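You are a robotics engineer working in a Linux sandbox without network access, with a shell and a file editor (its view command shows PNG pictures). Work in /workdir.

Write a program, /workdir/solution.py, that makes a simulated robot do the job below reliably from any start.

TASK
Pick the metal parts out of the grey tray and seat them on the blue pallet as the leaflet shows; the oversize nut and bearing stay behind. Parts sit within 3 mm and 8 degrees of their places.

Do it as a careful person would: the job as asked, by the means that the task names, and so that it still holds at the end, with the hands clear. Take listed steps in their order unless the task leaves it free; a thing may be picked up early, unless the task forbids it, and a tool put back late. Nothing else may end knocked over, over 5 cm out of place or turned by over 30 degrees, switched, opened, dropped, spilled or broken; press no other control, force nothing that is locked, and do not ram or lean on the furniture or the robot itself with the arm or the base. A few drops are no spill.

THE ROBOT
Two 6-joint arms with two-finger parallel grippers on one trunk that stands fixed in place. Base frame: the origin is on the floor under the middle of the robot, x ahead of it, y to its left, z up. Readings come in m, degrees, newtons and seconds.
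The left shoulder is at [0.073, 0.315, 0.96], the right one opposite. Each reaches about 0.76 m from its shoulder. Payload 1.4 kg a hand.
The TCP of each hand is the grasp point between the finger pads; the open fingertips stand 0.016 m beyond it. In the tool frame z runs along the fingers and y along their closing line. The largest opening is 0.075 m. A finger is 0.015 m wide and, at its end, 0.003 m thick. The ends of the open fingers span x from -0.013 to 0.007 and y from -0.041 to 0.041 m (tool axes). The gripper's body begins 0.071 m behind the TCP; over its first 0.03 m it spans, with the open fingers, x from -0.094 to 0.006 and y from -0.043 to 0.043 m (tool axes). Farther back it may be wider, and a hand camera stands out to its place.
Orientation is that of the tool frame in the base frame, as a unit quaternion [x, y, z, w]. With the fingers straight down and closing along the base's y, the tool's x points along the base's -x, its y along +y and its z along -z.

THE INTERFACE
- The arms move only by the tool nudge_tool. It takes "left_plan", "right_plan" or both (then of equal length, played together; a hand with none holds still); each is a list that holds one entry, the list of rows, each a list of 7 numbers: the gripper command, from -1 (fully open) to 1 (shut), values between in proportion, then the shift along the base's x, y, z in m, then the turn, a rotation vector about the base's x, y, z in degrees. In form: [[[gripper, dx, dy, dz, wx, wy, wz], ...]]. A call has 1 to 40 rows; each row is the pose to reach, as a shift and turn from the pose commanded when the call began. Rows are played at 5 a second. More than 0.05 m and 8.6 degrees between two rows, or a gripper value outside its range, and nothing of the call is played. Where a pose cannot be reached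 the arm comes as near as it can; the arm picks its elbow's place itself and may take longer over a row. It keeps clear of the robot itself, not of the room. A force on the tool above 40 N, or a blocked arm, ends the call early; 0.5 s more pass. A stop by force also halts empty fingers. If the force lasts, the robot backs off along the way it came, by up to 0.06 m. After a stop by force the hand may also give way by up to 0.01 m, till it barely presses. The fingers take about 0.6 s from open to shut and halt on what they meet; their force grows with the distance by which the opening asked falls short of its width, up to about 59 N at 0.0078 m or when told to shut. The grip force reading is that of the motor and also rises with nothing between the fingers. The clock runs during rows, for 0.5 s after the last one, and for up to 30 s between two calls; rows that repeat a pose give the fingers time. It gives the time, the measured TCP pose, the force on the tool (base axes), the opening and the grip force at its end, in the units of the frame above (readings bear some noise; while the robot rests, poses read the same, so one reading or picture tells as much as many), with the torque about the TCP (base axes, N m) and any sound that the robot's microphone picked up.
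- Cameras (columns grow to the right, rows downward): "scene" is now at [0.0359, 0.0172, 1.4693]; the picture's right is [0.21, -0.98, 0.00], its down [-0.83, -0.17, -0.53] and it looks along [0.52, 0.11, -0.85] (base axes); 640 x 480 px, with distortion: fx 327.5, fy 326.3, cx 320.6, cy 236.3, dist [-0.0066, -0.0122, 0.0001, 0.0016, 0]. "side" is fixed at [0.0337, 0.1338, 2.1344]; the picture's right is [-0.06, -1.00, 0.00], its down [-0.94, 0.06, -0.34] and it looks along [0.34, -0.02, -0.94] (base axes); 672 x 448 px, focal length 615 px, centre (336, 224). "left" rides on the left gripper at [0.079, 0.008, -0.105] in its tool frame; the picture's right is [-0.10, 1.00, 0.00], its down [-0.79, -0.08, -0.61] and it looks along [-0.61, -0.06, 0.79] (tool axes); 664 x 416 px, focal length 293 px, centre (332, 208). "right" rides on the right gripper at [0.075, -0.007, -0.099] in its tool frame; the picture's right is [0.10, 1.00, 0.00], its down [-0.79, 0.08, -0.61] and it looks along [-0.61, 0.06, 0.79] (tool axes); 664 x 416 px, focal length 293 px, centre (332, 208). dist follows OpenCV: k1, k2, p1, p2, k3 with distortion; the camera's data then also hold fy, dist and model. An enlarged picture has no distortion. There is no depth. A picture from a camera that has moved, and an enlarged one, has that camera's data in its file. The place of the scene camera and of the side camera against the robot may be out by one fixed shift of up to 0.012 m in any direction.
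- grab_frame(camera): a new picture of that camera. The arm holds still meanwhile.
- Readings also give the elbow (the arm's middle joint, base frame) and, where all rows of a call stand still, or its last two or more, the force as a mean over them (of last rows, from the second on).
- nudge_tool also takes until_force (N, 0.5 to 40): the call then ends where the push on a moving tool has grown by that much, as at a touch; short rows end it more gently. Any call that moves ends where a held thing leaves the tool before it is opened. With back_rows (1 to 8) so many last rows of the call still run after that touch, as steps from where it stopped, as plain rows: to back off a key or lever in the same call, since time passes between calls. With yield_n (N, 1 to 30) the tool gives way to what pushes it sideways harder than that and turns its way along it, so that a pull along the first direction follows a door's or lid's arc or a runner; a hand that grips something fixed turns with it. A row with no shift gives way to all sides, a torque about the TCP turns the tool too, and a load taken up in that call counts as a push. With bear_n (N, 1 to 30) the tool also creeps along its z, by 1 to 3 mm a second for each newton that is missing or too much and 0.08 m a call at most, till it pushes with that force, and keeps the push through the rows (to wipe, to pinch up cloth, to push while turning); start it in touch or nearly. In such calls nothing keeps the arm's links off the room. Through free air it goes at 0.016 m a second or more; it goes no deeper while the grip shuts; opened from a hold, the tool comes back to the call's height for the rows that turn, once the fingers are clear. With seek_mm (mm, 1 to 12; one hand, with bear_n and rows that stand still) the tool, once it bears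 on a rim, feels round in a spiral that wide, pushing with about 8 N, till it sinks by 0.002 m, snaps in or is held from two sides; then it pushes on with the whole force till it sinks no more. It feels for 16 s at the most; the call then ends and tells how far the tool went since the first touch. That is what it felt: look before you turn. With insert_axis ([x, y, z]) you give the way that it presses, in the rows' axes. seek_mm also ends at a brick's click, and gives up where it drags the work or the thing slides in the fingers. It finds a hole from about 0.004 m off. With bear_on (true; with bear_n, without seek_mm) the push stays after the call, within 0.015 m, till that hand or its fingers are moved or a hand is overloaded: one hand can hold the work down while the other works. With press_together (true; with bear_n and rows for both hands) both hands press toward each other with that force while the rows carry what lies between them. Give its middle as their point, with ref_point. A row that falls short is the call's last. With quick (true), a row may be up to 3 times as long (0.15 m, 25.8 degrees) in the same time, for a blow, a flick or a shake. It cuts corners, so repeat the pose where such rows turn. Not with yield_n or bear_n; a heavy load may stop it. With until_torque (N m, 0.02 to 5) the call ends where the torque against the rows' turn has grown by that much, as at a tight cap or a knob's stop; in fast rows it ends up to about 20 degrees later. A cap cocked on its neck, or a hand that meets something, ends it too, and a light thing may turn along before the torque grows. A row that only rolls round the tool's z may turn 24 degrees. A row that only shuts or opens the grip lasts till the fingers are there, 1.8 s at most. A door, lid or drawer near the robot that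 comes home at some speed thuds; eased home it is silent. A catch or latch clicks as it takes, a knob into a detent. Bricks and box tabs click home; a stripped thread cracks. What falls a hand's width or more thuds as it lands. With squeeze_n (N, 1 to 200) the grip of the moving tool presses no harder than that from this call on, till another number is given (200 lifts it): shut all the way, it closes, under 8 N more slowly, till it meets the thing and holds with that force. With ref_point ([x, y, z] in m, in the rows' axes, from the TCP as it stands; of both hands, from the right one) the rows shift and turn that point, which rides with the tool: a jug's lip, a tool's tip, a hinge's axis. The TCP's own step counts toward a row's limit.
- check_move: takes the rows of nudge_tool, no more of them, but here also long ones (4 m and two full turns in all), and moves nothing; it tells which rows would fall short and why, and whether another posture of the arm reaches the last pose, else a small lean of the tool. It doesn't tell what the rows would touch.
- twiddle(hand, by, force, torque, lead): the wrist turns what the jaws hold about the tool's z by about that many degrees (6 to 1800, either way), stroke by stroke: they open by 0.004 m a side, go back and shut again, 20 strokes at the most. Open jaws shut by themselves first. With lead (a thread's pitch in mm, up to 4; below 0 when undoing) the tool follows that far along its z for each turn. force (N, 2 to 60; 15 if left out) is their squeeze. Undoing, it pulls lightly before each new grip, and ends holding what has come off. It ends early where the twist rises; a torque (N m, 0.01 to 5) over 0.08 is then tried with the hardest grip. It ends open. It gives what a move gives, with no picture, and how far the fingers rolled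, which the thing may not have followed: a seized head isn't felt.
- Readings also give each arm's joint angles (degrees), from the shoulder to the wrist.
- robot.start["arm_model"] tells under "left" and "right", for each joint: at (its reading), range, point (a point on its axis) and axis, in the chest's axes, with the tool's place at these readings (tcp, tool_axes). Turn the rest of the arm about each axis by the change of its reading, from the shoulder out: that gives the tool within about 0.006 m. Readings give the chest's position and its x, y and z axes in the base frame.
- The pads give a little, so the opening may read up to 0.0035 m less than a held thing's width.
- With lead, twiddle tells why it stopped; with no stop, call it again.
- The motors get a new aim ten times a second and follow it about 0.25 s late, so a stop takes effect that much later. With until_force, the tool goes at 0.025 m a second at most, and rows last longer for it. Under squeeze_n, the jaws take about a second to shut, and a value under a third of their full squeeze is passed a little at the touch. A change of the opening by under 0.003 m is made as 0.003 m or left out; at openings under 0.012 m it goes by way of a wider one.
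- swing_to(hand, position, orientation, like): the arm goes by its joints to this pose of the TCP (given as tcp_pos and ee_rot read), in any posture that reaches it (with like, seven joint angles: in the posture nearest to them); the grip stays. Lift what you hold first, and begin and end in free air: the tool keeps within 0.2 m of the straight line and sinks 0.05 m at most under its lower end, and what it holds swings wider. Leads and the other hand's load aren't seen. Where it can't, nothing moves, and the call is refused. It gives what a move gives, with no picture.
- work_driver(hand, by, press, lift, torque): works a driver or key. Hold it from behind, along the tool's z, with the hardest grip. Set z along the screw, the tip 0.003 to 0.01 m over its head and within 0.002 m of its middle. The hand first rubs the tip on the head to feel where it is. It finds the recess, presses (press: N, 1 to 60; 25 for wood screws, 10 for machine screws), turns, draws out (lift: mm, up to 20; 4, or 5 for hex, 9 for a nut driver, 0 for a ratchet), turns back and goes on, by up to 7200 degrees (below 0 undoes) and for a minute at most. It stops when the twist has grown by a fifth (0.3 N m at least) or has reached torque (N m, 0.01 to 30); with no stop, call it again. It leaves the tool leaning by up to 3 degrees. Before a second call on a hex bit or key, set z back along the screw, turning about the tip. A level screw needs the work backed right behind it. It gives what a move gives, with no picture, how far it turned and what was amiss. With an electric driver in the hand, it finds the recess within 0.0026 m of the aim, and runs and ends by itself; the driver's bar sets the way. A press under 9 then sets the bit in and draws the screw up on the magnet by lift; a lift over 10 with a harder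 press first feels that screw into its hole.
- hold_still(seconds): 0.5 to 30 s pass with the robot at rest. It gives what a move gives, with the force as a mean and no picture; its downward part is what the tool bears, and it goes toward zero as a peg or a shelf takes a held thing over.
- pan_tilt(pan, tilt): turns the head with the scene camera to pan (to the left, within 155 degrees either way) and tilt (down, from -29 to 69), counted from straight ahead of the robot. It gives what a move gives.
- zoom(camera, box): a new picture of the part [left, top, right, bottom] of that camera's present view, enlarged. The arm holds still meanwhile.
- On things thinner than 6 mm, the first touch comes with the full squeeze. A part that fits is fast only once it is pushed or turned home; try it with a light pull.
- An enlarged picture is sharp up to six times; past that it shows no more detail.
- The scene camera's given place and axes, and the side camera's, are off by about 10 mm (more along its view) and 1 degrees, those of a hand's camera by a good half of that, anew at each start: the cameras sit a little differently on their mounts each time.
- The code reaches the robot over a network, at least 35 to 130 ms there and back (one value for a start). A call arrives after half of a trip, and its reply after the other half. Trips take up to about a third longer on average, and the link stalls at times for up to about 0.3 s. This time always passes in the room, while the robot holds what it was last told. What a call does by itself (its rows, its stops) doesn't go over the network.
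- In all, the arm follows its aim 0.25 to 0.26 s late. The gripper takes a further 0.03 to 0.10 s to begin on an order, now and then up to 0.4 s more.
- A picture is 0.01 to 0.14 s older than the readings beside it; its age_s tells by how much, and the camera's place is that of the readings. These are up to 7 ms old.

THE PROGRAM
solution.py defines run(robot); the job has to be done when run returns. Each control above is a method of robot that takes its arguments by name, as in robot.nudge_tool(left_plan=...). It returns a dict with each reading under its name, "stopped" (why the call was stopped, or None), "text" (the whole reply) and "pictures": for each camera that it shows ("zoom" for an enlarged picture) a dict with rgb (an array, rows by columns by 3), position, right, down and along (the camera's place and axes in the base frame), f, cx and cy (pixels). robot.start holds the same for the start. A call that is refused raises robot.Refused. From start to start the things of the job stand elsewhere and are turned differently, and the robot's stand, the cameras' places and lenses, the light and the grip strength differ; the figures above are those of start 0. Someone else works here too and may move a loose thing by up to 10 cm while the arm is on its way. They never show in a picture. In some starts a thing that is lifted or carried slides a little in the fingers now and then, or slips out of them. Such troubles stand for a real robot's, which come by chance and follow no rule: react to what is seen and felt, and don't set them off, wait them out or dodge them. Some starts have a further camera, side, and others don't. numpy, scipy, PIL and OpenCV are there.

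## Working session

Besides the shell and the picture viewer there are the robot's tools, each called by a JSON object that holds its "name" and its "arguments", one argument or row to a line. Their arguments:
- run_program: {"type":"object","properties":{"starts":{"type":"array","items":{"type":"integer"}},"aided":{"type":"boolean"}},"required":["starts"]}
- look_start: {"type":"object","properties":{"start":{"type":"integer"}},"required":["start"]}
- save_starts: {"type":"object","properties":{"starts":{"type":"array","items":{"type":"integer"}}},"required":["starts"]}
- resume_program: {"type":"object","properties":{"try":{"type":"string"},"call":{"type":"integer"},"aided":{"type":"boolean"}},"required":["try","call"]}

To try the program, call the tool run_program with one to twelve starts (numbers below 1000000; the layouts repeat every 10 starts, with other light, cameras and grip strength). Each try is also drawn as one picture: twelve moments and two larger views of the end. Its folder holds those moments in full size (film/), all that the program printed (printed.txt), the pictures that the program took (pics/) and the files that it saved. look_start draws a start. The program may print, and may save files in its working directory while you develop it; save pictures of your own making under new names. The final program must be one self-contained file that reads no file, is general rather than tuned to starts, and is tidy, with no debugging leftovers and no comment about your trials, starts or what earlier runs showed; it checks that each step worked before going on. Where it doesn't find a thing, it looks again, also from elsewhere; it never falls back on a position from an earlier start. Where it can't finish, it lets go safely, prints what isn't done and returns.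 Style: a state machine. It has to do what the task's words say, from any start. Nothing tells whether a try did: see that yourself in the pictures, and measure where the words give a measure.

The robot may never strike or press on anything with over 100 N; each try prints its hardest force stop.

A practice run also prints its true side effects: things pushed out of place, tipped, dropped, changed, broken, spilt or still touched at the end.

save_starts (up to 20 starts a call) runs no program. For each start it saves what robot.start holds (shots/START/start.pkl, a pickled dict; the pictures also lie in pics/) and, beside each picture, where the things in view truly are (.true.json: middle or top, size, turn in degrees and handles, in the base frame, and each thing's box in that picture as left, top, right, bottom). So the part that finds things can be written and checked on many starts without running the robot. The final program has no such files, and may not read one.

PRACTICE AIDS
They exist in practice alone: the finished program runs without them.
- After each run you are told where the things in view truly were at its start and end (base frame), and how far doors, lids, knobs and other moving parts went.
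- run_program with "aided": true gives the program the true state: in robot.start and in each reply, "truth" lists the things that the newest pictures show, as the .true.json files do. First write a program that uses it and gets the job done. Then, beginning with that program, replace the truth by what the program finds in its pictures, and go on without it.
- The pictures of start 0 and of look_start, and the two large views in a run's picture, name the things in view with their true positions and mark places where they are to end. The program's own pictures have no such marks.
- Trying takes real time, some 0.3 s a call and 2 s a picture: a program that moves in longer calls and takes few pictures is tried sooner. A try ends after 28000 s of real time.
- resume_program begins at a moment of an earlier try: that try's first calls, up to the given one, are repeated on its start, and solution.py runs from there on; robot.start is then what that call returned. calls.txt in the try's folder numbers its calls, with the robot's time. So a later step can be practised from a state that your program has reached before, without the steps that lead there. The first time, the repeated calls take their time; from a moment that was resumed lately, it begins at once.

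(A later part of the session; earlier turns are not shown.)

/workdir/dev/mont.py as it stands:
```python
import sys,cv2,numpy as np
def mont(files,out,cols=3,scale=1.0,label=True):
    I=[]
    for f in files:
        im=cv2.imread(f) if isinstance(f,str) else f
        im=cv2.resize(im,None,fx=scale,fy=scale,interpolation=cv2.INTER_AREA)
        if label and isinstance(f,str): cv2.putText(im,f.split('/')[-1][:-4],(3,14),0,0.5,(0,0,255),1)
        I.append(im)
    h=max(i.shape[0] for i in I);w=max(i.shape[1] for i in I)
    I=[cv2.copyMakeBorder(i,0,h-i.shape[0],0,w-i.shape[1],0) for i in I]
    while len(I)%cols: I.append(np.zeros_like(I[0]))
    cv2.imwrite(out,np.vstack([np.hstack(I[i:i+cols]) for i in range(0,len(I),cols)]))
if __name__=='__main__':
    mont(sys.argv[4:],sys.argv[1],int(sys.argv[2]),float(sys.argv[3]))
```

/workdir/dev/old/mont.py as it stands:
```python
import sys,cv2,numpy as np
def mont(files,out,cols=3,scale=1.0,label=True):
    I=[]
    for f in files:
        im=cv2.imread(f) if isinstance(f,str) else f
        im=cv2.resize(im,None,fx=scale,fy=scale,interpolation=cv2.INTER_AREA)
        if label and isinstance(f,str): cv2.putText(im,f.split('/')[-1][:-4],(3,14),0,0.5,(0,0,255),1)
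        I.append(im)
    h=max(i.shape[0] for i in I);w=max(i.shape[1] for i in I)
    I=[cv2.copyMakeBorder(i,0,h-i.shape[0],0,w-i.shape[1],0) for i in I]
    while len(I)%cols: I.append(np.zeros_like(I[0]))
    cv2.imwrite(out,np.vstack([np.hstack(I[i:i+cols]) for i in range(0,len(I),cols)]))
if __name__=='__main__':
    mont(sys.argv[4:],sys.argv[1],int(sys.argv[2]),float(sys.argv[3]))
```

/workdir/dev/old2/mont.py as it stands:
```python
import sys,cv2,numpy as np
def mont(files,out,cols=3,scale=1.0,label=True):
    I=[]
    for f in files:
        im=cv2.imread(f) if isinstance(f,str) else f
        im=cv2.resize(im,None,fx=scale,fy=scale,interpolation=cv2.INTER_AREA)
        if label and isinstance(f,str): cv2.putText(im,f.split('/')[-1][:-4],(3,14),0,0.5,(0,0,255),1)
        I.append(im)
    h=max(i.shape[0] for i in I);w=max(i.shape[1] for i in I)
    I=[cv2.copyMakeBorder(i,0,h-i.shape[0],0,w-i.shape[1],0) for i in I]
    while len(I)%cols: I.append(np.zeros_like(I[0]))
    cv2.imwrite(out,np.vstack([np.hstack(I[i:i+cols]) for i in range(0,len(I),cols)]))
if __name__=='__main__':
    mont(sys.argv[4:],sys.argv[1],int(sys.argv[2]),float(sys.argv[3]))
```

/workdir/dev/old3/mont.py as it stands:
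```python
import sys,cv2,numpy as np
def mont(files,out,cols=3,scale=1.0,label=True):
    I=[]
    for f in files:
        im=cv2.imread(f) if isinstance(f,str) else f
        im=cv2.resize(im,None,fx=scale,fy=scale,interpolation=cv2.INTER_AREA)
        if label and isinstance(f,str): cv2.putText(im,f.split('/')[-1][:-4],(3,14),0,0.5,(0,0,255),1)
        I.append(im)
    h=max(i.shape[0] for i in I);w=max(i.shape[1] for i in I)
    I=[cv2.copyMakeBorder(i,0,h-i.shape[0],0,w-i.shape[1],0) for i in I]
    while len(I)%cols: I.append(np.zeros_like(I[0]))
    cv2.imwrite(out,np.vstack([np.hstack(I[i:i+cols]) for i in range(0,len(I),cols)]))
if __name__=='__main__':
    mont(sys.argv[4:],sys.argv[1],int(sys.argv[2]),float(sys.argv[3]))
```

{"name": "run_program", "arguments": {
  "starts": [20,21,22,23,24,25,26,27,28,29],
  "aided": true
}}

```text
start 20: the program ran to its end; ended at 873 s after 489 calls; force stops 0; side effects: none; picture: runs/019_start20/film.png
truly, at the start (base frame, m): kit pallet middle [0.513, -0.117, 0.761], turned -43.0 degrees; cap screw middle [0.521, 0.417, 0.812], turned 16.0 degrees; cap screw middle [0.548, 0.193, 0.812], turned -7.0 degrees; bronze bush middle [0.594, 0.44, 0.817], turned -82.0 degrees; bronze bush middle [0.543, 0.267, 0.817], turned -82.0 degrees; shaft collar middle [0.627, 0.182, 0.811], turned 118.0 degrees; shaft collar middle [0.469, 0.294, 0.811], turned -7.0 degrees; toothed pulley middle [0.527, 0.338, 0.817], turned -82.0 degrees; ball bearing middle [0.454, 0.358, 0.811], turned -82.0 degrees; steel nut middle [0.615, 0.312, 0.811], turned -68.0 degrees; steel nut middle [0.439, 0.421, 0.811], turned -41.0 degrees; parallel key middle [0.597, 0.37, 0.81], turned -20.0 degrees; parallel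 key middle [0.481, 0.17, 0.81], turned 22.0 degrees; oversize nut middle [0.462, 0.234, 0.813], turned -62.0 degrees; grey picking tray middle [0.53, 0.302, 0.799], turned 8.0 degrees
truly, at the end (base frame, m): kit pallet middle [0.513, -0.117, 0.761], turned -43.0 degrees; cap screw middle [0.52, -0.05, 0.775], turned 46.0 degrees; cap screw middle [0.48, -0.011, 0.775], turned 23.0 degrees; bronze bush middle [0.617, -0.141, 0.777], turned -179.0 degrees; bronze bush middle [0.572, -0.098, 0.777], turned 144.0 degrees; shaft collar middle [0.484, -0.089, 0.772], turned 145.0 degrees; shaft collar middle [0.443, -0.051, 0.772], turned -167.0 degrees; toothed pulley middle [0.532, -0.135, 0.778], turned 7.0 degrees; ball bearing middle [0.582, -0.179, 0.767], turned -169.0 degrees; steel nut middle [0.442, -0.125, 0.766], turned -103.0 degrees; steel nut middle [0.404, -0.089, 0.766], turned -163.0 degrees; parallel key middle [0.54, -0.217, 0.767], turned -43.0 degrees; parallel key middle [0.489, -0.169, 0.767], turned 136.0 degrees; oversize nut middle [0.462, 0.234, 0.813], turned -62.0 degrees; grey picking tray middle [0.53, 0.302, 0.799], turned 8.0 degrees
All twelve parts are seated.
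real 789 cpu 64

start 21: the program ran to its end; ended at 22 s after 23 calls; force stops 0; side effects: none; picture: runs/019_start21/film.png
truly, at the start (base frame, m): kit pallet middle [0.451, -0.28, 0.761], turned -18.0 degrees; cap screw middle [0.406, 0.221, 0.812], turned 16.0 degrees; cap screw middle [0.43, -0.003, 0.812], turned -7.0 degrees; bronze bush middle [0.479, 0.243, 0.817], turned -83.0 degrees; bronze bush middle [0.425, 0.072, 0.817], turned -83.0 degrees; shaft collar middle [0.509, -0.015, 0.811], turned 117.0 degrees; shaft collar middle [0.352, 0.099, 0.811], turned -8.0 degrees; toothed pulley middle [0.411, 0.142, 0.817], turned -83.0 degrees; ball bearing middle [0.338, 0.163, 0.811], turned -83.0 degrees; steel nut middle [0.499, 0.115, 0.811], turned -69.0 degrees; steel nut middle [0.324, 0.226, 0.811], turned -42.0 degrees; parallel key middle [0.481, 0.173, 0.81], turned -21.0 degrees; parallel key middle [0.363, -0.025, 0.81], turned 21.0 degrees; oversize nut middle [0.345, 0.039, 0.813], turned -63.0 degrees; grey picking tray middle [0.413, 0.106, 0.799], turned 7.0 degrees; oversize bearing middle [0.493, 0.05, 0.811], turned -83.0 degrees
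truly, at the end (base frame, m): kit pallet middle [0.451, -0.28, 0.761], turned -18.0 degrees; cap screw middle [0.406, 0.221, 0.812], turned 16.0 degrees; cap screw middle [0.43, -0.003, 0.812], turned -7.0 degrees; bronze bush middle [0.479, 0.243, 0.817], turned -83.0 degrees; bronze bush middle [0.425, 0.072, 0.817], turned -83.0 degrees; shaft collar middle [0.509, -0.015, 0.811], turned 117.0 degrees; shaft collar middle [0.352, 0.099, 0.811], turned -8.0 degrees; toothed pulley middle [0.411, 0.142, 0.817], turned -83.0 degrees; ball bearing middle [0.338, 0.163, 0.811], turned -83.0 degrees; steel nut middle [0.499, 0.115, 0.811], turned -69.0 degrees; steel nut middle [0.324, 0.226, 0.811], turned -42.0 degrees; parallel key middle [0.481, 0.173, 0.81], turned -21.0 degrees; parallel key middle [0.363, -0.025, 0.81], turned 21.0 degrees
Not seated: screw, screw, bush, bush, collar, collar, pulley, bearing, nut, nut, key, key
real 23 cpu 3

start 22: the program ran to its end; ended at 1299 s after 733 calls; force stops 0; side effects: none; picture: runs/019_start22/film.png
truly, at the start (base frame, m): kit pallet middle [0.468, -0.264, 0.761], turned 64.0 degrees; cap screw middle [0.491, 0.262, 0.812], turned 9.0 degrees; cap screw middle [0.489, 0.036, 0.812], turned -14.0 degrees; bronze bush middle [0.566, 0.275, 0.817], turned -89.0 degrees; bronze bush middle [0.494, 0.111, 0.817], turned -89.0 degrees; shaft collar middle [0.567, 0.015, 0.811], turned 111.0 degrees; shaft collar middle [0.423, 0.146, 0.811], turned -14.0 degrees; toothed pulley middle [0.487, 0.183, 0.817], turned -89.0 degrees; ball bearing middle [0.417, 0.212, 0.811], turned -89.0 degrees; steel nut middle [0.571, 0.145, 0.811], turned -75.0 degrees; steel nut middle [0.41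, 0.276, 0.811], turned -48.0 degrees; parallel key middle [0.561, 0.205, 0.81], turned -27.0 degrees; parallel key middle [0.421, 0.022, 0.81], turned 15.0 degrees; oversize nut middle [0.41, 0.088, 0.813], turned -69.0 degrees; oversize bearing middle [0.558, 0.081, 0.811], turned -89.0 degrees; grey picking tray middle [0.485, 0.147, 0.799], turned 1.0 degrees
truly, at the end (base frame, m): kit pallet middle [0.467, -0.279, 0.761], turned 66.0 degrees; cap screw middle [0.379, -0.345, 0.775], turned 18.0 degrees; cap screw middle [0.255, 0.468, 0.748], turned -32.0 degrees; bronze bush middle [0.603, 0.167, 0.817], turned -99.0 degrees; bronze bush middle [0.43, -0.23, 0.777], turned -113.0 degrees; shaft collar middle [0.452, -0.316, 0.772], turned 128.0 degrees; shaft collar middle [0.429, -0.367, 0.772], turned -88.0 degrees; toothed pulley middle [0.478, -0.255, 0.778], turned -125.0 degrees; ball bearing middle [0.502, -0.193, 0.767], turned -116.0 degrees; steel nut middle [0.587, 0.038, 0.811], turned -85.0 degrees; steel nut middle [0.449, 0.193, 0.811], turned -58.0 degrees; parallel key middle [0.586, 0.099, 0.81], turned -37.0 degrees; parallel key middle [0.524, -0.283, 0.767], turned 66.0 degrees
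Not seated: screw, bush, nut, nut, key
real 1304 cpu 184

start 23: the program ran to its end; ended at 1660 s after 821 calls; force stops 1, the hardest at 40 N; side effects: none; picture: runs/019_start23/film.png
truly, at the start (base frame, m): kit pallet middle [0.433, -0.393, 0.761], turned 93.0 degrees; cap screw middle [0.474, 0.161, 0.812], turned 9.0 degrees; cap screw middle [0.472, -0.065, 0.812], turned -14.0 degrees; bronze bush middle [0.549, 0.174, 0.817], turned -90.0 degrees; bronze bush middle [0.477, 0.01, 0.817], turned -90.0 degrees; shaft collar middle [0.549, -0.086, 0.811], turned 110.0 degrees; shaft collar middle [0.406, 0.045, 0.811], turned -15.0 degrees; toothed pulley middle [0.47, 0.082, 0.817], turned -90.0 degrees; ball bearing middle [0.4, 0.111, 0.811], turned -90.0 degrees; steel nut middle [0.554, 0.044, 0.811], turned -76.0 degrees; steel nut middle [0.393, 0.175, 0.811], turned -49.0 degrees; parallel key middle [0.544, 0.104, 0.81], turned -28.0 degrees; parallel key middle [0.403, -0.079, 0.81], turned 14.0 degrees; oversize nut middle [0.393, -0.013, 0.813], turned -70.0 degrees; oversize bearing middle [0.541, -0.02, 0.811], turned -90.0 degrees; grey picking tray middle [0.468, 0.046, 0.799], turned 0.0 degrees
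truly, at the end (base frame, m): kit pallet middle [0.433, -0.393, 0.761], turned 93.0 degrees; cap screw middle [0.46, 0.166, 0.812], turned -25.0 degrees; cap screw middle [0.385, -0.492, 0.775], turned -39.0 degrees; bronze bush middle [0.443, -0.009, 0.817], turned -141.0 degrees; bronze bush middle [0.377, -0.366, 0.777], turned 106.0 degrees; shaft collar middle [0.548, -0.083, 0.821], turned 146.0 degrees; shaft collar middle [0.364, 0.021, 0.811], turned -25.0 degrees; toothed pulley middle [0.47, 0.082, 0.817], turned -90.0 degrees; ball bearing middle [0.4, 0.111, 0.811], turned -90.0 degrees; steel nut middle [0.555, 0.045, 0.811], turned -76.0 degrees; steel nut middle [0.393, 0.175, 0.811], turned -49.0 degrees; parallel key middle [0.482, -0.302, 0.767], turned -87.0 degrees; parallel key middle [0.486, -0.372, 0.767], turned -87.0 degrees
Not seated: screw, bush, collar, collar, pulley, bearing, nut, nut
real 1631 cpu 176

start 24: the program ran to its end; ended at 1200 s after 700 calls; force stops 0; side effects: none; picture: runs/019_start24/film.png
truly, at the start (base frame, m): kit pallet middle [0.517, -0.282, 0.761], turned 170.0 degrees; cap screw middle [0.533, 0.283, 0.812], turned 4.0 degrees; cap screw middle [0.513, 0.058, 0.812], turned -18.0 degrees; bronze bush middle [0.609, 0.29, 0.817], turned -94.0 degrees; bronze bush middle [0.523, 0.132, 0.817], turned -94.0 degrees; shaft collar middle [0.588, 0.031, 0.811], turned 106.0 degrees; shaft collar middle [0.456, 0.173, 0.811], turned -19.0 degrees; toothed pulley middle [0.522, 0.204, 0.817], turned -94.0 degrees; ball bearing middle [0.455, 0.239, 0.811], turned -94.0 degrees; steel nut middle [0.603, 0.16, 0.811], turned -80.0 degrees; steel nut middle [0.453, 0.303, 0.811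], turned -53.0 degrees; parallel key middle [0.598, 0.221, 0.81], turned -32.0 degrees; parallel key middle [0.443, 0.049, 0.81], turned 10.0 degrees; oversize nut middle [0.438, 0.116, 0.813], turned -74.0 degrees; oversize bearing middle [0.585, 0.097, 0.811], turned -94.0 degrees; grey picking tray middle [0.518, 0.168, 0.799], turned -4.0 degrees
truly, at the end (base frame, m): kit pallet middle [0.517, -0.282, 0.761], turned 170.0 degrees; cap screw middle [0.603, -0.351, 0.775], turned 65.0 degrees; cap screw middle [0.547, -0.341, 0.775], turned 55.0 degrees; bronze bush middle [0.417, -0.32, 0.777], turned 175.0 degrees; bronze bush middle [0.478, -0.33, 0.777], turned 178.0 degrees; shaft collar middle [0.557, -0.289, 0.772], turned 125.0 degrees; shaft collar middle [0.612, -0.298, 0.772], turned -142.0 degrees; toothed pulley middle [0.491, -0.278, 0.778], turned -144.0 degrees; ball bearing middle [0.347, -0.125, 0.747], turned -158.0 degrees; steel nut middle [0.343, -0.207, 0.746], turned -90.0 degrees; steel nut middle [0.623, -0.245, 0.766], turned -10.0 degrees; parallel key middle [0.439, -0.213, 0.767], turned -10.0 degrees; parallel key middle [0.509, -0.226, 0.767], turned -10.0 degrees
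Not seated: bearing, nut
real 1137 cpu 98

start 25: the program ran to its end; ended at 1136 s after 777 calls; force stops 0; side effects: none; picture: runs/019_start25/film.png
truly, at the start (base frame, m): kit pallet middle [0.419, -0.241, 0.761], turned -160.0 degrees; cap screw middle [0.374, 0.344, 0.812], turned 10.0 degrees; cap screw middle [0.375, 0.118, 0.812], turned -13.0 degrees; bronze bush middle [0.448, 0.359, 0.817], turned -89.0 degrees; bronze bush middle [0.378, 0.193, 0.817], turned -89.0 degrees; shaft collar middle [0.452, 0.099, 0.811], turned 111.0 degrees; shaft collar middle [0.307, 0.228, 0.811], turned -14.0 degrees; toothed pulley middle [0.37, 0.265, 0.817], turned -89.0 degrees; ball bearing middle [0.3, 0.294, 0.811], turned -89.0 degrees; steel nut middle [0.455, 0.229, 0.811], turned -75.0 degrees; steel nut middle [0.292, 0.357, 0.811], turned -48.0 degrees; parallel key middle [0.444, 0.289, 0.81], turned -27.0 degrees; parallel key middle [0.306, 0.104, 0.81], turned 15.0 degrees; oversize nut middle [0.295, 0.169, 0.813], turned -69.0 degrees; grey picking tray middle [0.369, 0.229, 0.799], turned 1.0 degrees; oversize bearing middle [0.443, 0.165, 0.811], turned -89.0 degrees
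truly, at the end (base frame, m): kit pallet middle [0.419, -0.241, 0.761], turned -160.0 degrees; cap screw middle [0.529, -0.258, 0.775], turned -14.0 degrees; cap screw middle [0.476, -0.277, 0.775], turned -21.0 degrees; bronze bush middle [0.351, -0.323, 0.777], turned 177.0 degrees; bronze bush middle [0.411, -0.302, 0.777], turned -125.0 degrees; shaft collar middle [0.51, -0.207, 0.772], turned 15.0 degrees; shaft collar middle [0.457, -0.226, 0.772], turned -128.0 degrees; toothed pulley middle [0.395, -0.25, 0.778], turned -147.0 degrees; ball bearing middle [0.334, -0.275, 0.767], turned 128.0 degrees; steel nut middle [0.444, -0.174, 0.766], turned -100.0 degrees; steel nut middle [0.493, -0.156, 0.766], turned -100.0 degrees; parallel key middle [0.444, 0.289, 0.81], turned -27.0 degrees; parallel key middle [0.318, -0.221, 0.767], turned 20.0 degrees; grey picking tray middle [0.369, 0.229, 0.799], turned 1.0 degrees; oversize nut middle [0.295, 0.17, 0.813], turned -69.0 degrees
Not seated: key, key
real 1364 cpu 102

start 26: the program ran to its end; ended at 23 s after 23 calls; force stops 0; side effects: none; picture: runs/019_start26/film.png
truly, at the start (base frame, m): kit pallet middle [0.506, -0.187, 0.761], turned -23.0 degrees; cap screw middle [0.479, 0.346, 0.812], turned 15.0 degrees; cap screw middle [0.502, 0.122, 0.812], turned -8.0 degrees; bronze bush middle [0.552, 0.368, 0.817], turned -83.0 degrees; bronze bush middle [0.498, 0.197, 0.817], turned -83.0 degrees; shaft collar middle [0.581, 0.11, 0.811], turned 117.0 degrees; shaft collar middle [0.425, 0.224, 0.811], turned -8.0 degrees; toothed pulley middle [0.484, 0.267, 0.817], turned -83.0 degrees; ball bearing middle [0.411, 0.289, 0.811], turned -83.0 degrees; steel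 nut middle [0.572, 0.24, 0.811], turned -69.0 degrees; steel nut middle [0.397, 0.352, 0.811], turned -42.0 degrees; parallel key middle [0.555, 0.298, 0.81], turned -21.0 degrees; parallel key middle [0.435, 0.1, 0.81], turned 21.0 degrees; oversize nut middle [0.418, 0.165, 0.813], turned -63.0 degrees; oversize bearing middle [0.566, 0.174, 0.811], turned -83.0 degrees; grey picking tray middle [0.486, 0.231, 0.799], turned 7.0 degrees
truly, at the end (base frame, m): kit pallet middle [0.506, -0.187, 0.761], turned -23.0 degrees; cap screw middle [0.479, 0.346, 0.812], turned 15.0 degrees; cap screw middle [0.502, 0.122, 0.812], turned -8.0 degrees; bronze bush middle [0.552, 0.368, 0.817], turned -83.0 degrees; bronze bush middle [0.498, 0.197, 0.817], turned -83.0 degrees; shaft collar middle [0.581, 0.11, 0.811], turned 117.0 degrees; shaft collar middle [0.425, 0.224, 0.811], turned -8.0 degrees; toothed pulley middle [0.484, 0.267, 0.817], turned -83.0 degrees; ball bearing middle [0.411, 0.289, 0.811], turned -83.0 degrees; steel nut middle [0.572, 0.24, 0.811], turned -69.0 degrees; steel nut middle [0.397, 0.352, 0.811], turned -42.0 degrees; parallel key middle [0.555, 0.298, 0.81], turned -21.0 degrees; parallel key middle [0.435, 0.1, 0.81], turned 21.0 degrees; oversize nut middle [0.418, 0.165, 0.813], turned -63.0 degrees
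Not seated: screw, screw, bush, bush, collar, collar, pulley, bearing, nut, nut, key, key
real 24 cpu 3

start 27: the program ran to its end; ended at 20 s after 23 calls; force stops 0; side effects: none; picture: runs/019_start27/film.png
truly, at the start (base frame, m): kit pallet middle [0.433, -0.335, 0.761], turned -11.0 degrees; cap screw middle [0.47, 0.166, 0.812], turned 6.0 degrees; cap screw middle [0.458, -0.06, 0.812], turned -16.0 degrees; bronze bush middle [0.546, 0.176, 0.817], turned -92.0 degrees; bronze bush middle [0.466, 0.015, 0.817], turned -92.0 degrees; shaft collar middle [0.535, -0.084, 0.811], turned 108.0 degrees; shaft collar middle [0.397, 0.053, 0.811], turned -17.0 degrees; toothed pulley middle [0.462, 0.087, 0.817], turned -92.0 degrees; ball bearing middle [0.393, 0.119, 0.811], turned -92.0 degrees; steel nut middle [0.545, 0.046, 0.811], turned -78.0 degrees; steel nut middle [0.39, 0.183, 0.811], turned -51.0 degrees; parallel key middle [0.537, 0.106, 0.81], turned -30.0 degrees; parallel key middle [0.389, -0.071, 0.81], turned 12.0 degrees; oversize nut middle [0.381, -0.004, 0.813], turned -72.0 degrees; oversize bearing middle [0.529, -0.017, 0.811], turned -92.0 degrees; grey picking tray middle [0.459, 0.051, 0.799], turned -2.0 degrees
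truly, at the end (base frame, m): kit pallet middle [0.433, -0.335, 0.761], turned -11.0 degrees; cap screw middle [0.47, 0.166, 0.812], turned 6.0 degrees; cap screw middle [0.458, -0.06, 0.812], turned -16.0 degrees; bronze bush middle [0.546, 0.176, 0.817], turned -92.0 degrees; bronze bush middle [0.466, 0.015, 0.817], turned -92.0 degrees; shaft collar middle [0.535, -0.084, 0.811], turned 108.0 degrees; shaft collar middle [0.397, 0.053, 0.811], turned -17.0 degrees; toothed pulley middle [0.462, 0.087, 0.817], turned -92.0 degrees; ball bearing middle [0.393, 0.119, 0.811], turned -92.0 degrees; steel nut middle [0.545, 0.046, 0.811], turned -78.0 degrees; steel nut middle [0.39, 0.183, 0.811], turned -51.0 degrees; parallel key middle [0.537, 0.106, 0.81], turned -30.0 degrees; parallel key middle [0.389, -0.071, 0.81], turned 12.0 degrees
Not seated: screw, screw, bush, bush, collar, collar, pulley, bearing, nut, nut, key, key
real 21 cpu 3

start 28: the program ran to its end; ended at 765 s after 425 calls; force stops 0; side effects: none; picture: runs/019_start28/film.png
truly, at the start (base frame, m): kit pallet middle [0.459, -0.278, 0.761], turned 152.0 degrees; cap screw middle [0.448, 0.31, 0.812], turned 9.0 degrees; cap screw middle [0.447, 0.084, 0.812], turned -14.0 degrees; bronze bush middle [0.523, 0.324, 0.817], turned -89.0 degrees; bronze bush middle [0.451, 0.159, 0.817], turned -89.0 degrees; shaft collar middle [0.524, 0.064, 0.811], turned 111.0 degrees; shaft collar middle [0.381, 0.195, 0.811], turned -14.0 degrees; toothed pulley middle [0.444, 0.231, 0.817], turned -89.0 degrees; ball bearing middle [0.374, 0.26, 0.811], turned -89.0 degrees; steel nut middle [0.529, 0.194, 0.811], turned -75.0 degrees; steel nut middle [0.367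, 0.324, 0.811], turned -48.0 degrees; parallel key middle [0.518, 0.254, 0.81], turned -27.0 degrees; parallel key middle [0.378, 0.071, 0.81], turned 15.0 degrees; oversize nut middle [0.367, 0.136, 0.813], turned -69.0 degrees; grey picking tray middle [0.443, 0.195, 0.799], turned 1.0 degrees; oversize bearing middle [0.515, 0.13, 0.811], turned -89.0 degrees
truly, at the end (base frame, m): kit pallet middle [0.459, -0.278, 0.761], turned 152.0 degrees; cap screw middle [0.433, 0.294, 0.812], turned 41.0 degrees; cap screw middle [0.519, -0.371, 0.775], turned -11.0 degrees; bronze bush middle [0.352, -0.283, 0.777], turned -157.0 degrees; bronze bush middle [0.407, -0.312, 0.777], turned -148.0 degrees; shaft collar middle [0.495, -0.297, 0.772], turned 137.0 degrees; shaft collar middle [0.544, -0.323, 0.772], turned -42.0 degrees; toothed pulley middle [0.436, -0.266, 0.778], turned -138.0 degrees; ball bearing middle [0.396, -0.206, 0.772], turned -164.0 degrees; steel nut middle [0.529, 0.194, 0.811], turned -75.0 degrees; steel nut middle [0.367, 0.324, 0.811], turned -48.0 degrees; parallel key middle [0.518, 0.254, 0.81], turned -27.0 degrees; parallel key middle [0.378, 0.071, 0.81], turned 15.0 degrees; oversize nut middle [0.367, 0.136, 0.813], turned -69.0 degrees; oversize bearing middle [0.515, 0.13, 0.811], turned -89.0 degrees; leaflet middle [0.786, -0.266, 0.873], turned -92.0 degrees
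Not seated: screw, bearing, nut, nut, key, key
real 672 cpu 75

start 29: the program ran to its end; ended at 943 s after 575 calls; force stops 0; side effects: none; picture: runs/019_start29/film.png
truly, at the start (base frame, m): kit pallet middle [0.432, -0.32, 0.761], turned 145.0 degrees; cap screw middle [0.43, 0.218, 0.812], turned 6.0 degrees; cap screw middle [0.417, -0.008, 0.812], turned -17.0 degrees; bronze bush middle [0.505, 0.228, 0.817], turned -92.0 degrees; bronze bush middle [0.425, 0.067, 0.817], turned -92.0 degrees; shaft collar middle [0.493, -0.032, 0.811], turned 108.0 degrees; shaft collar middle [0.357, 0.106, 0.811], turned -17.0 degrees; toothed pulley middle [0.422, 0.139, 0.817], turned -92.0 degrees; ball bearing middle [0.353, 0.172, 0.811], turned -92.0 degrees; steel nut middle [0.504, 0.098, 0.811], turned -78.0 degrees; steel nut middle [0.35, 0.236, 0.811], turned -51.0 degrees; parallel key middle [0.497, 0.158, 0.81], turned -30.0 degrees; parallel key middle [0.348, -0.018, 0.81], turned 12.0 degrees; oversize nut middle [0.34, 0.048, 0.813], turned -72.0 degrees; oversize bearing middle [0.488, 0.034, 0.811], turned -92.0 degrees; grey picking tray middle [0.418, 0.103, 0.799], turned -2.0 degrees
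truly, at the end (base frame, m): kit pallet middle [0.432, -0.32, 0.761], turned 145.0 degrees; cap screw middle [0.262, -0.161, 0.748], turned 159.0 degrees; cap screw middle [0.48, -0.419, 0.775], turned -32.0 degrees; bronze bush middle [0.326, -0.312, 0.777], turned -139.0 degrees; bronze bush middle [0.376, -0.348, 0.777], turned -51.0 degrees; shaft collar middle [0.464, -0.343, 0.772], turned -27.0 degrees; shaft collar middle [0.511, -0.374, 0.772], turned -79.0 degrees; toothed pulley middle [0.41, -0.305, 0.778], turned -154.0 degrees; ball bearing middle [0.355, -0.269, 0.767], turned -23.0 degrees; steel nut middle [0.543, -0.331, 0.766], turned -35.0 degrees; steel nut middle [0.5, -0.302, 0.766], turned 25.0 degrees; parallel key middle [0.39, -0.226, 0.767], turned -35.0 degrees; parallel key middle [0.447, -0.266, 0.767], turned -34.0 degrees
Not seated: screw
real 898 cpu 79
```

```bash
cd /workdir/runs; for s in 21 26 27; do cat 019_start$s/log.txt | tr '\n' '|'; echo; done; python ../dev/mont.py /tmp/m.png 3 0.75 $(ls 019_start21/n*.jpg | head -3) $(ls 019_start26/n*.jpg | head -3) $(ls 019_start27/n*.jpg | head -3)
```

```text
0 prepare|13 survey|23 finish|
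0 prepare|13 survey|23 finish|
0 prepare|13 survey|23 finish|ls: cannot access '019_start21/n*.jpg': No such file or directory
ls: cannot access '019_start26/n*.jpg': No such file or directory
ls: cannot access '019_start27/n*.jpg': No such file or directory
Traceback (most recent call last):
  File "/workdir/runs/../dev/mont.py", line 14, in <module>
    mont(sys.argv[4:],sys.argv[1],int(sys.argv[2]),float(sys.argv[3]))
    ~~~~^^^^^^^^^^^^^^^^^^^^^^^^^^^^^^^^^^^^^^^^^^^^^^^^^^^^^^^^^^^^^^
  File "/workdir/runs/../dev/mont.py", line 9, in mont
    h=max(i.shape[0] for i in I);w=max(i.shape[1] for i in I)
ValueError: max() iterable argument is empty
```

View /tmp/m.png

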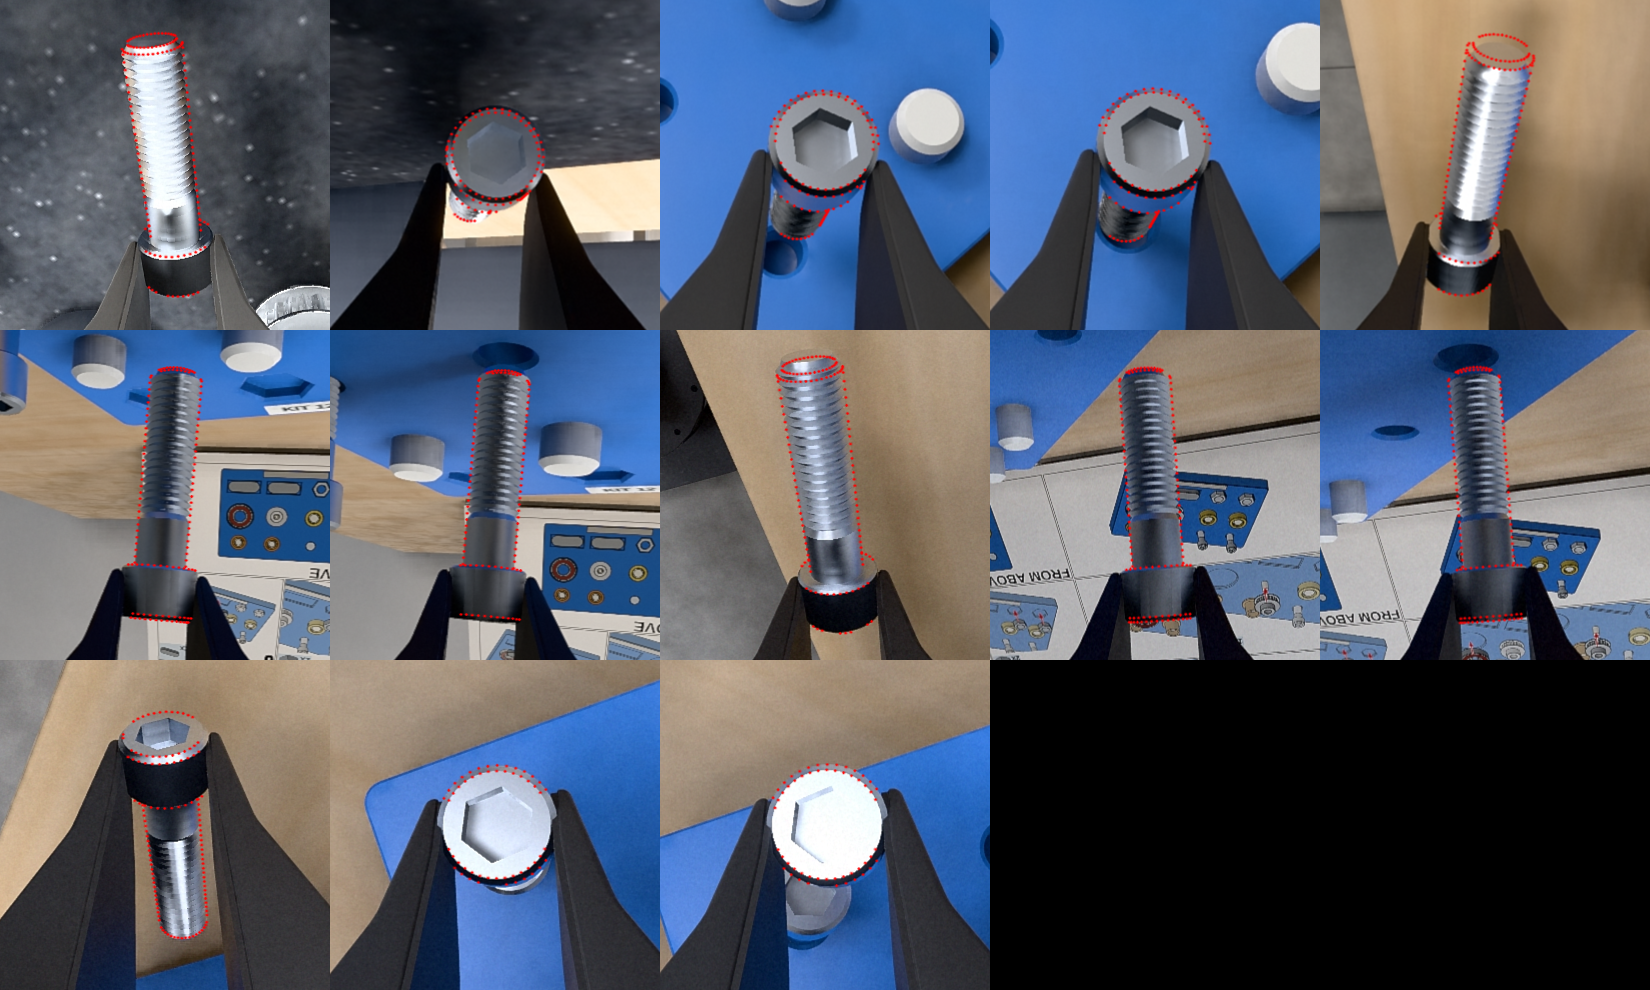

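```bash
cd /workdir; ls; ls dev; ls runs | tail -30; wc -l dev/*.py
```

```text
__pycache__
dev
pics
runs
shots
solution.py
start0
arm.py
base.py
build.sh
cal2.py
cal3.py
devlib.py
exp1.py
exp2.py
exp3.py
exp4.py
exp5.py
exp6.py
find.py
job.py
kin.py
kin0.py
kincal.py
lg.sh
load.py
mont.py
old
old2
old3
palcal.pkl
palcal.py
pallet.py
partcal.py
plan.py
rec.py
rp.py
shapes.py
t1.py
t10.py
t11.py
t12.py
t13.py
t14.py
t15.py
t16.py
t17.py
t18.py
t19.py
t2.py
t20.py
t3.py
t4.py
t5.py
t6.py
t7.py
t8.py
t9.py
t_kin.py
vis.py
011_start2
012_start2
012_start7
013_start0
014_start10
014_start11
014_start12
014_start13
014_start14
014_start15
014_start16
014_start17
014_start18
014_start19
015_start0
016_start0
016_start3
017_start17
017_start3
018_start13
019_start20
019_start21
019_start22
019_start23
019_start24
019_start25
019_start26
019_start27
019_start28
019_start29
   292 dev/arm.py
    48 dev/base.py
    28 dev/cal2.py
    27 dev/cal3.py
    35 dev/devlib.py
    30 dev/exp1.py
    36 dev/exp2.py
    38 dev/exp3.py
    38 dev/exp4.py
    27 dev/exp5.py
    24 dev/exp6.py
   321 dev/find.py
   249 dev/job.py
   160 dev/kin.py
    23 dev/kin0.py
    29 dev/kincal.py
    13 dev/load.py
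    14 dev/mont.py
    84 dev/palcal.py
   125 dev/pallet.py
    65 dev/partcal.py
   221 dev/plan.py
    45 dev/rec.py
    17 dev/rp.py
   205 dev/shapes.py
    12 dev/t1.py
    19 dev/t10.py
     7 dev/t11.py
    16 dev/t12.py
    11 dev/t13.py
    18 dev/t14.py
    24 dev/t15.py
    13 dev/t16.py
     8 dev/t17.py
    17 dev/t18.py
    11 dev/t19.py
    23 dev/t2.py
    27 dev/t20.py
    18 dev/t3.py
    11 dev/t4.py
     5 dev/t5.py
    16 dev/t6.py
    40 dev/t7.py
    21 dev/t8.py
    17 dev/t9.py
     6 dev/t_kin.py
   276 dev/vis.py
  2810 total
```

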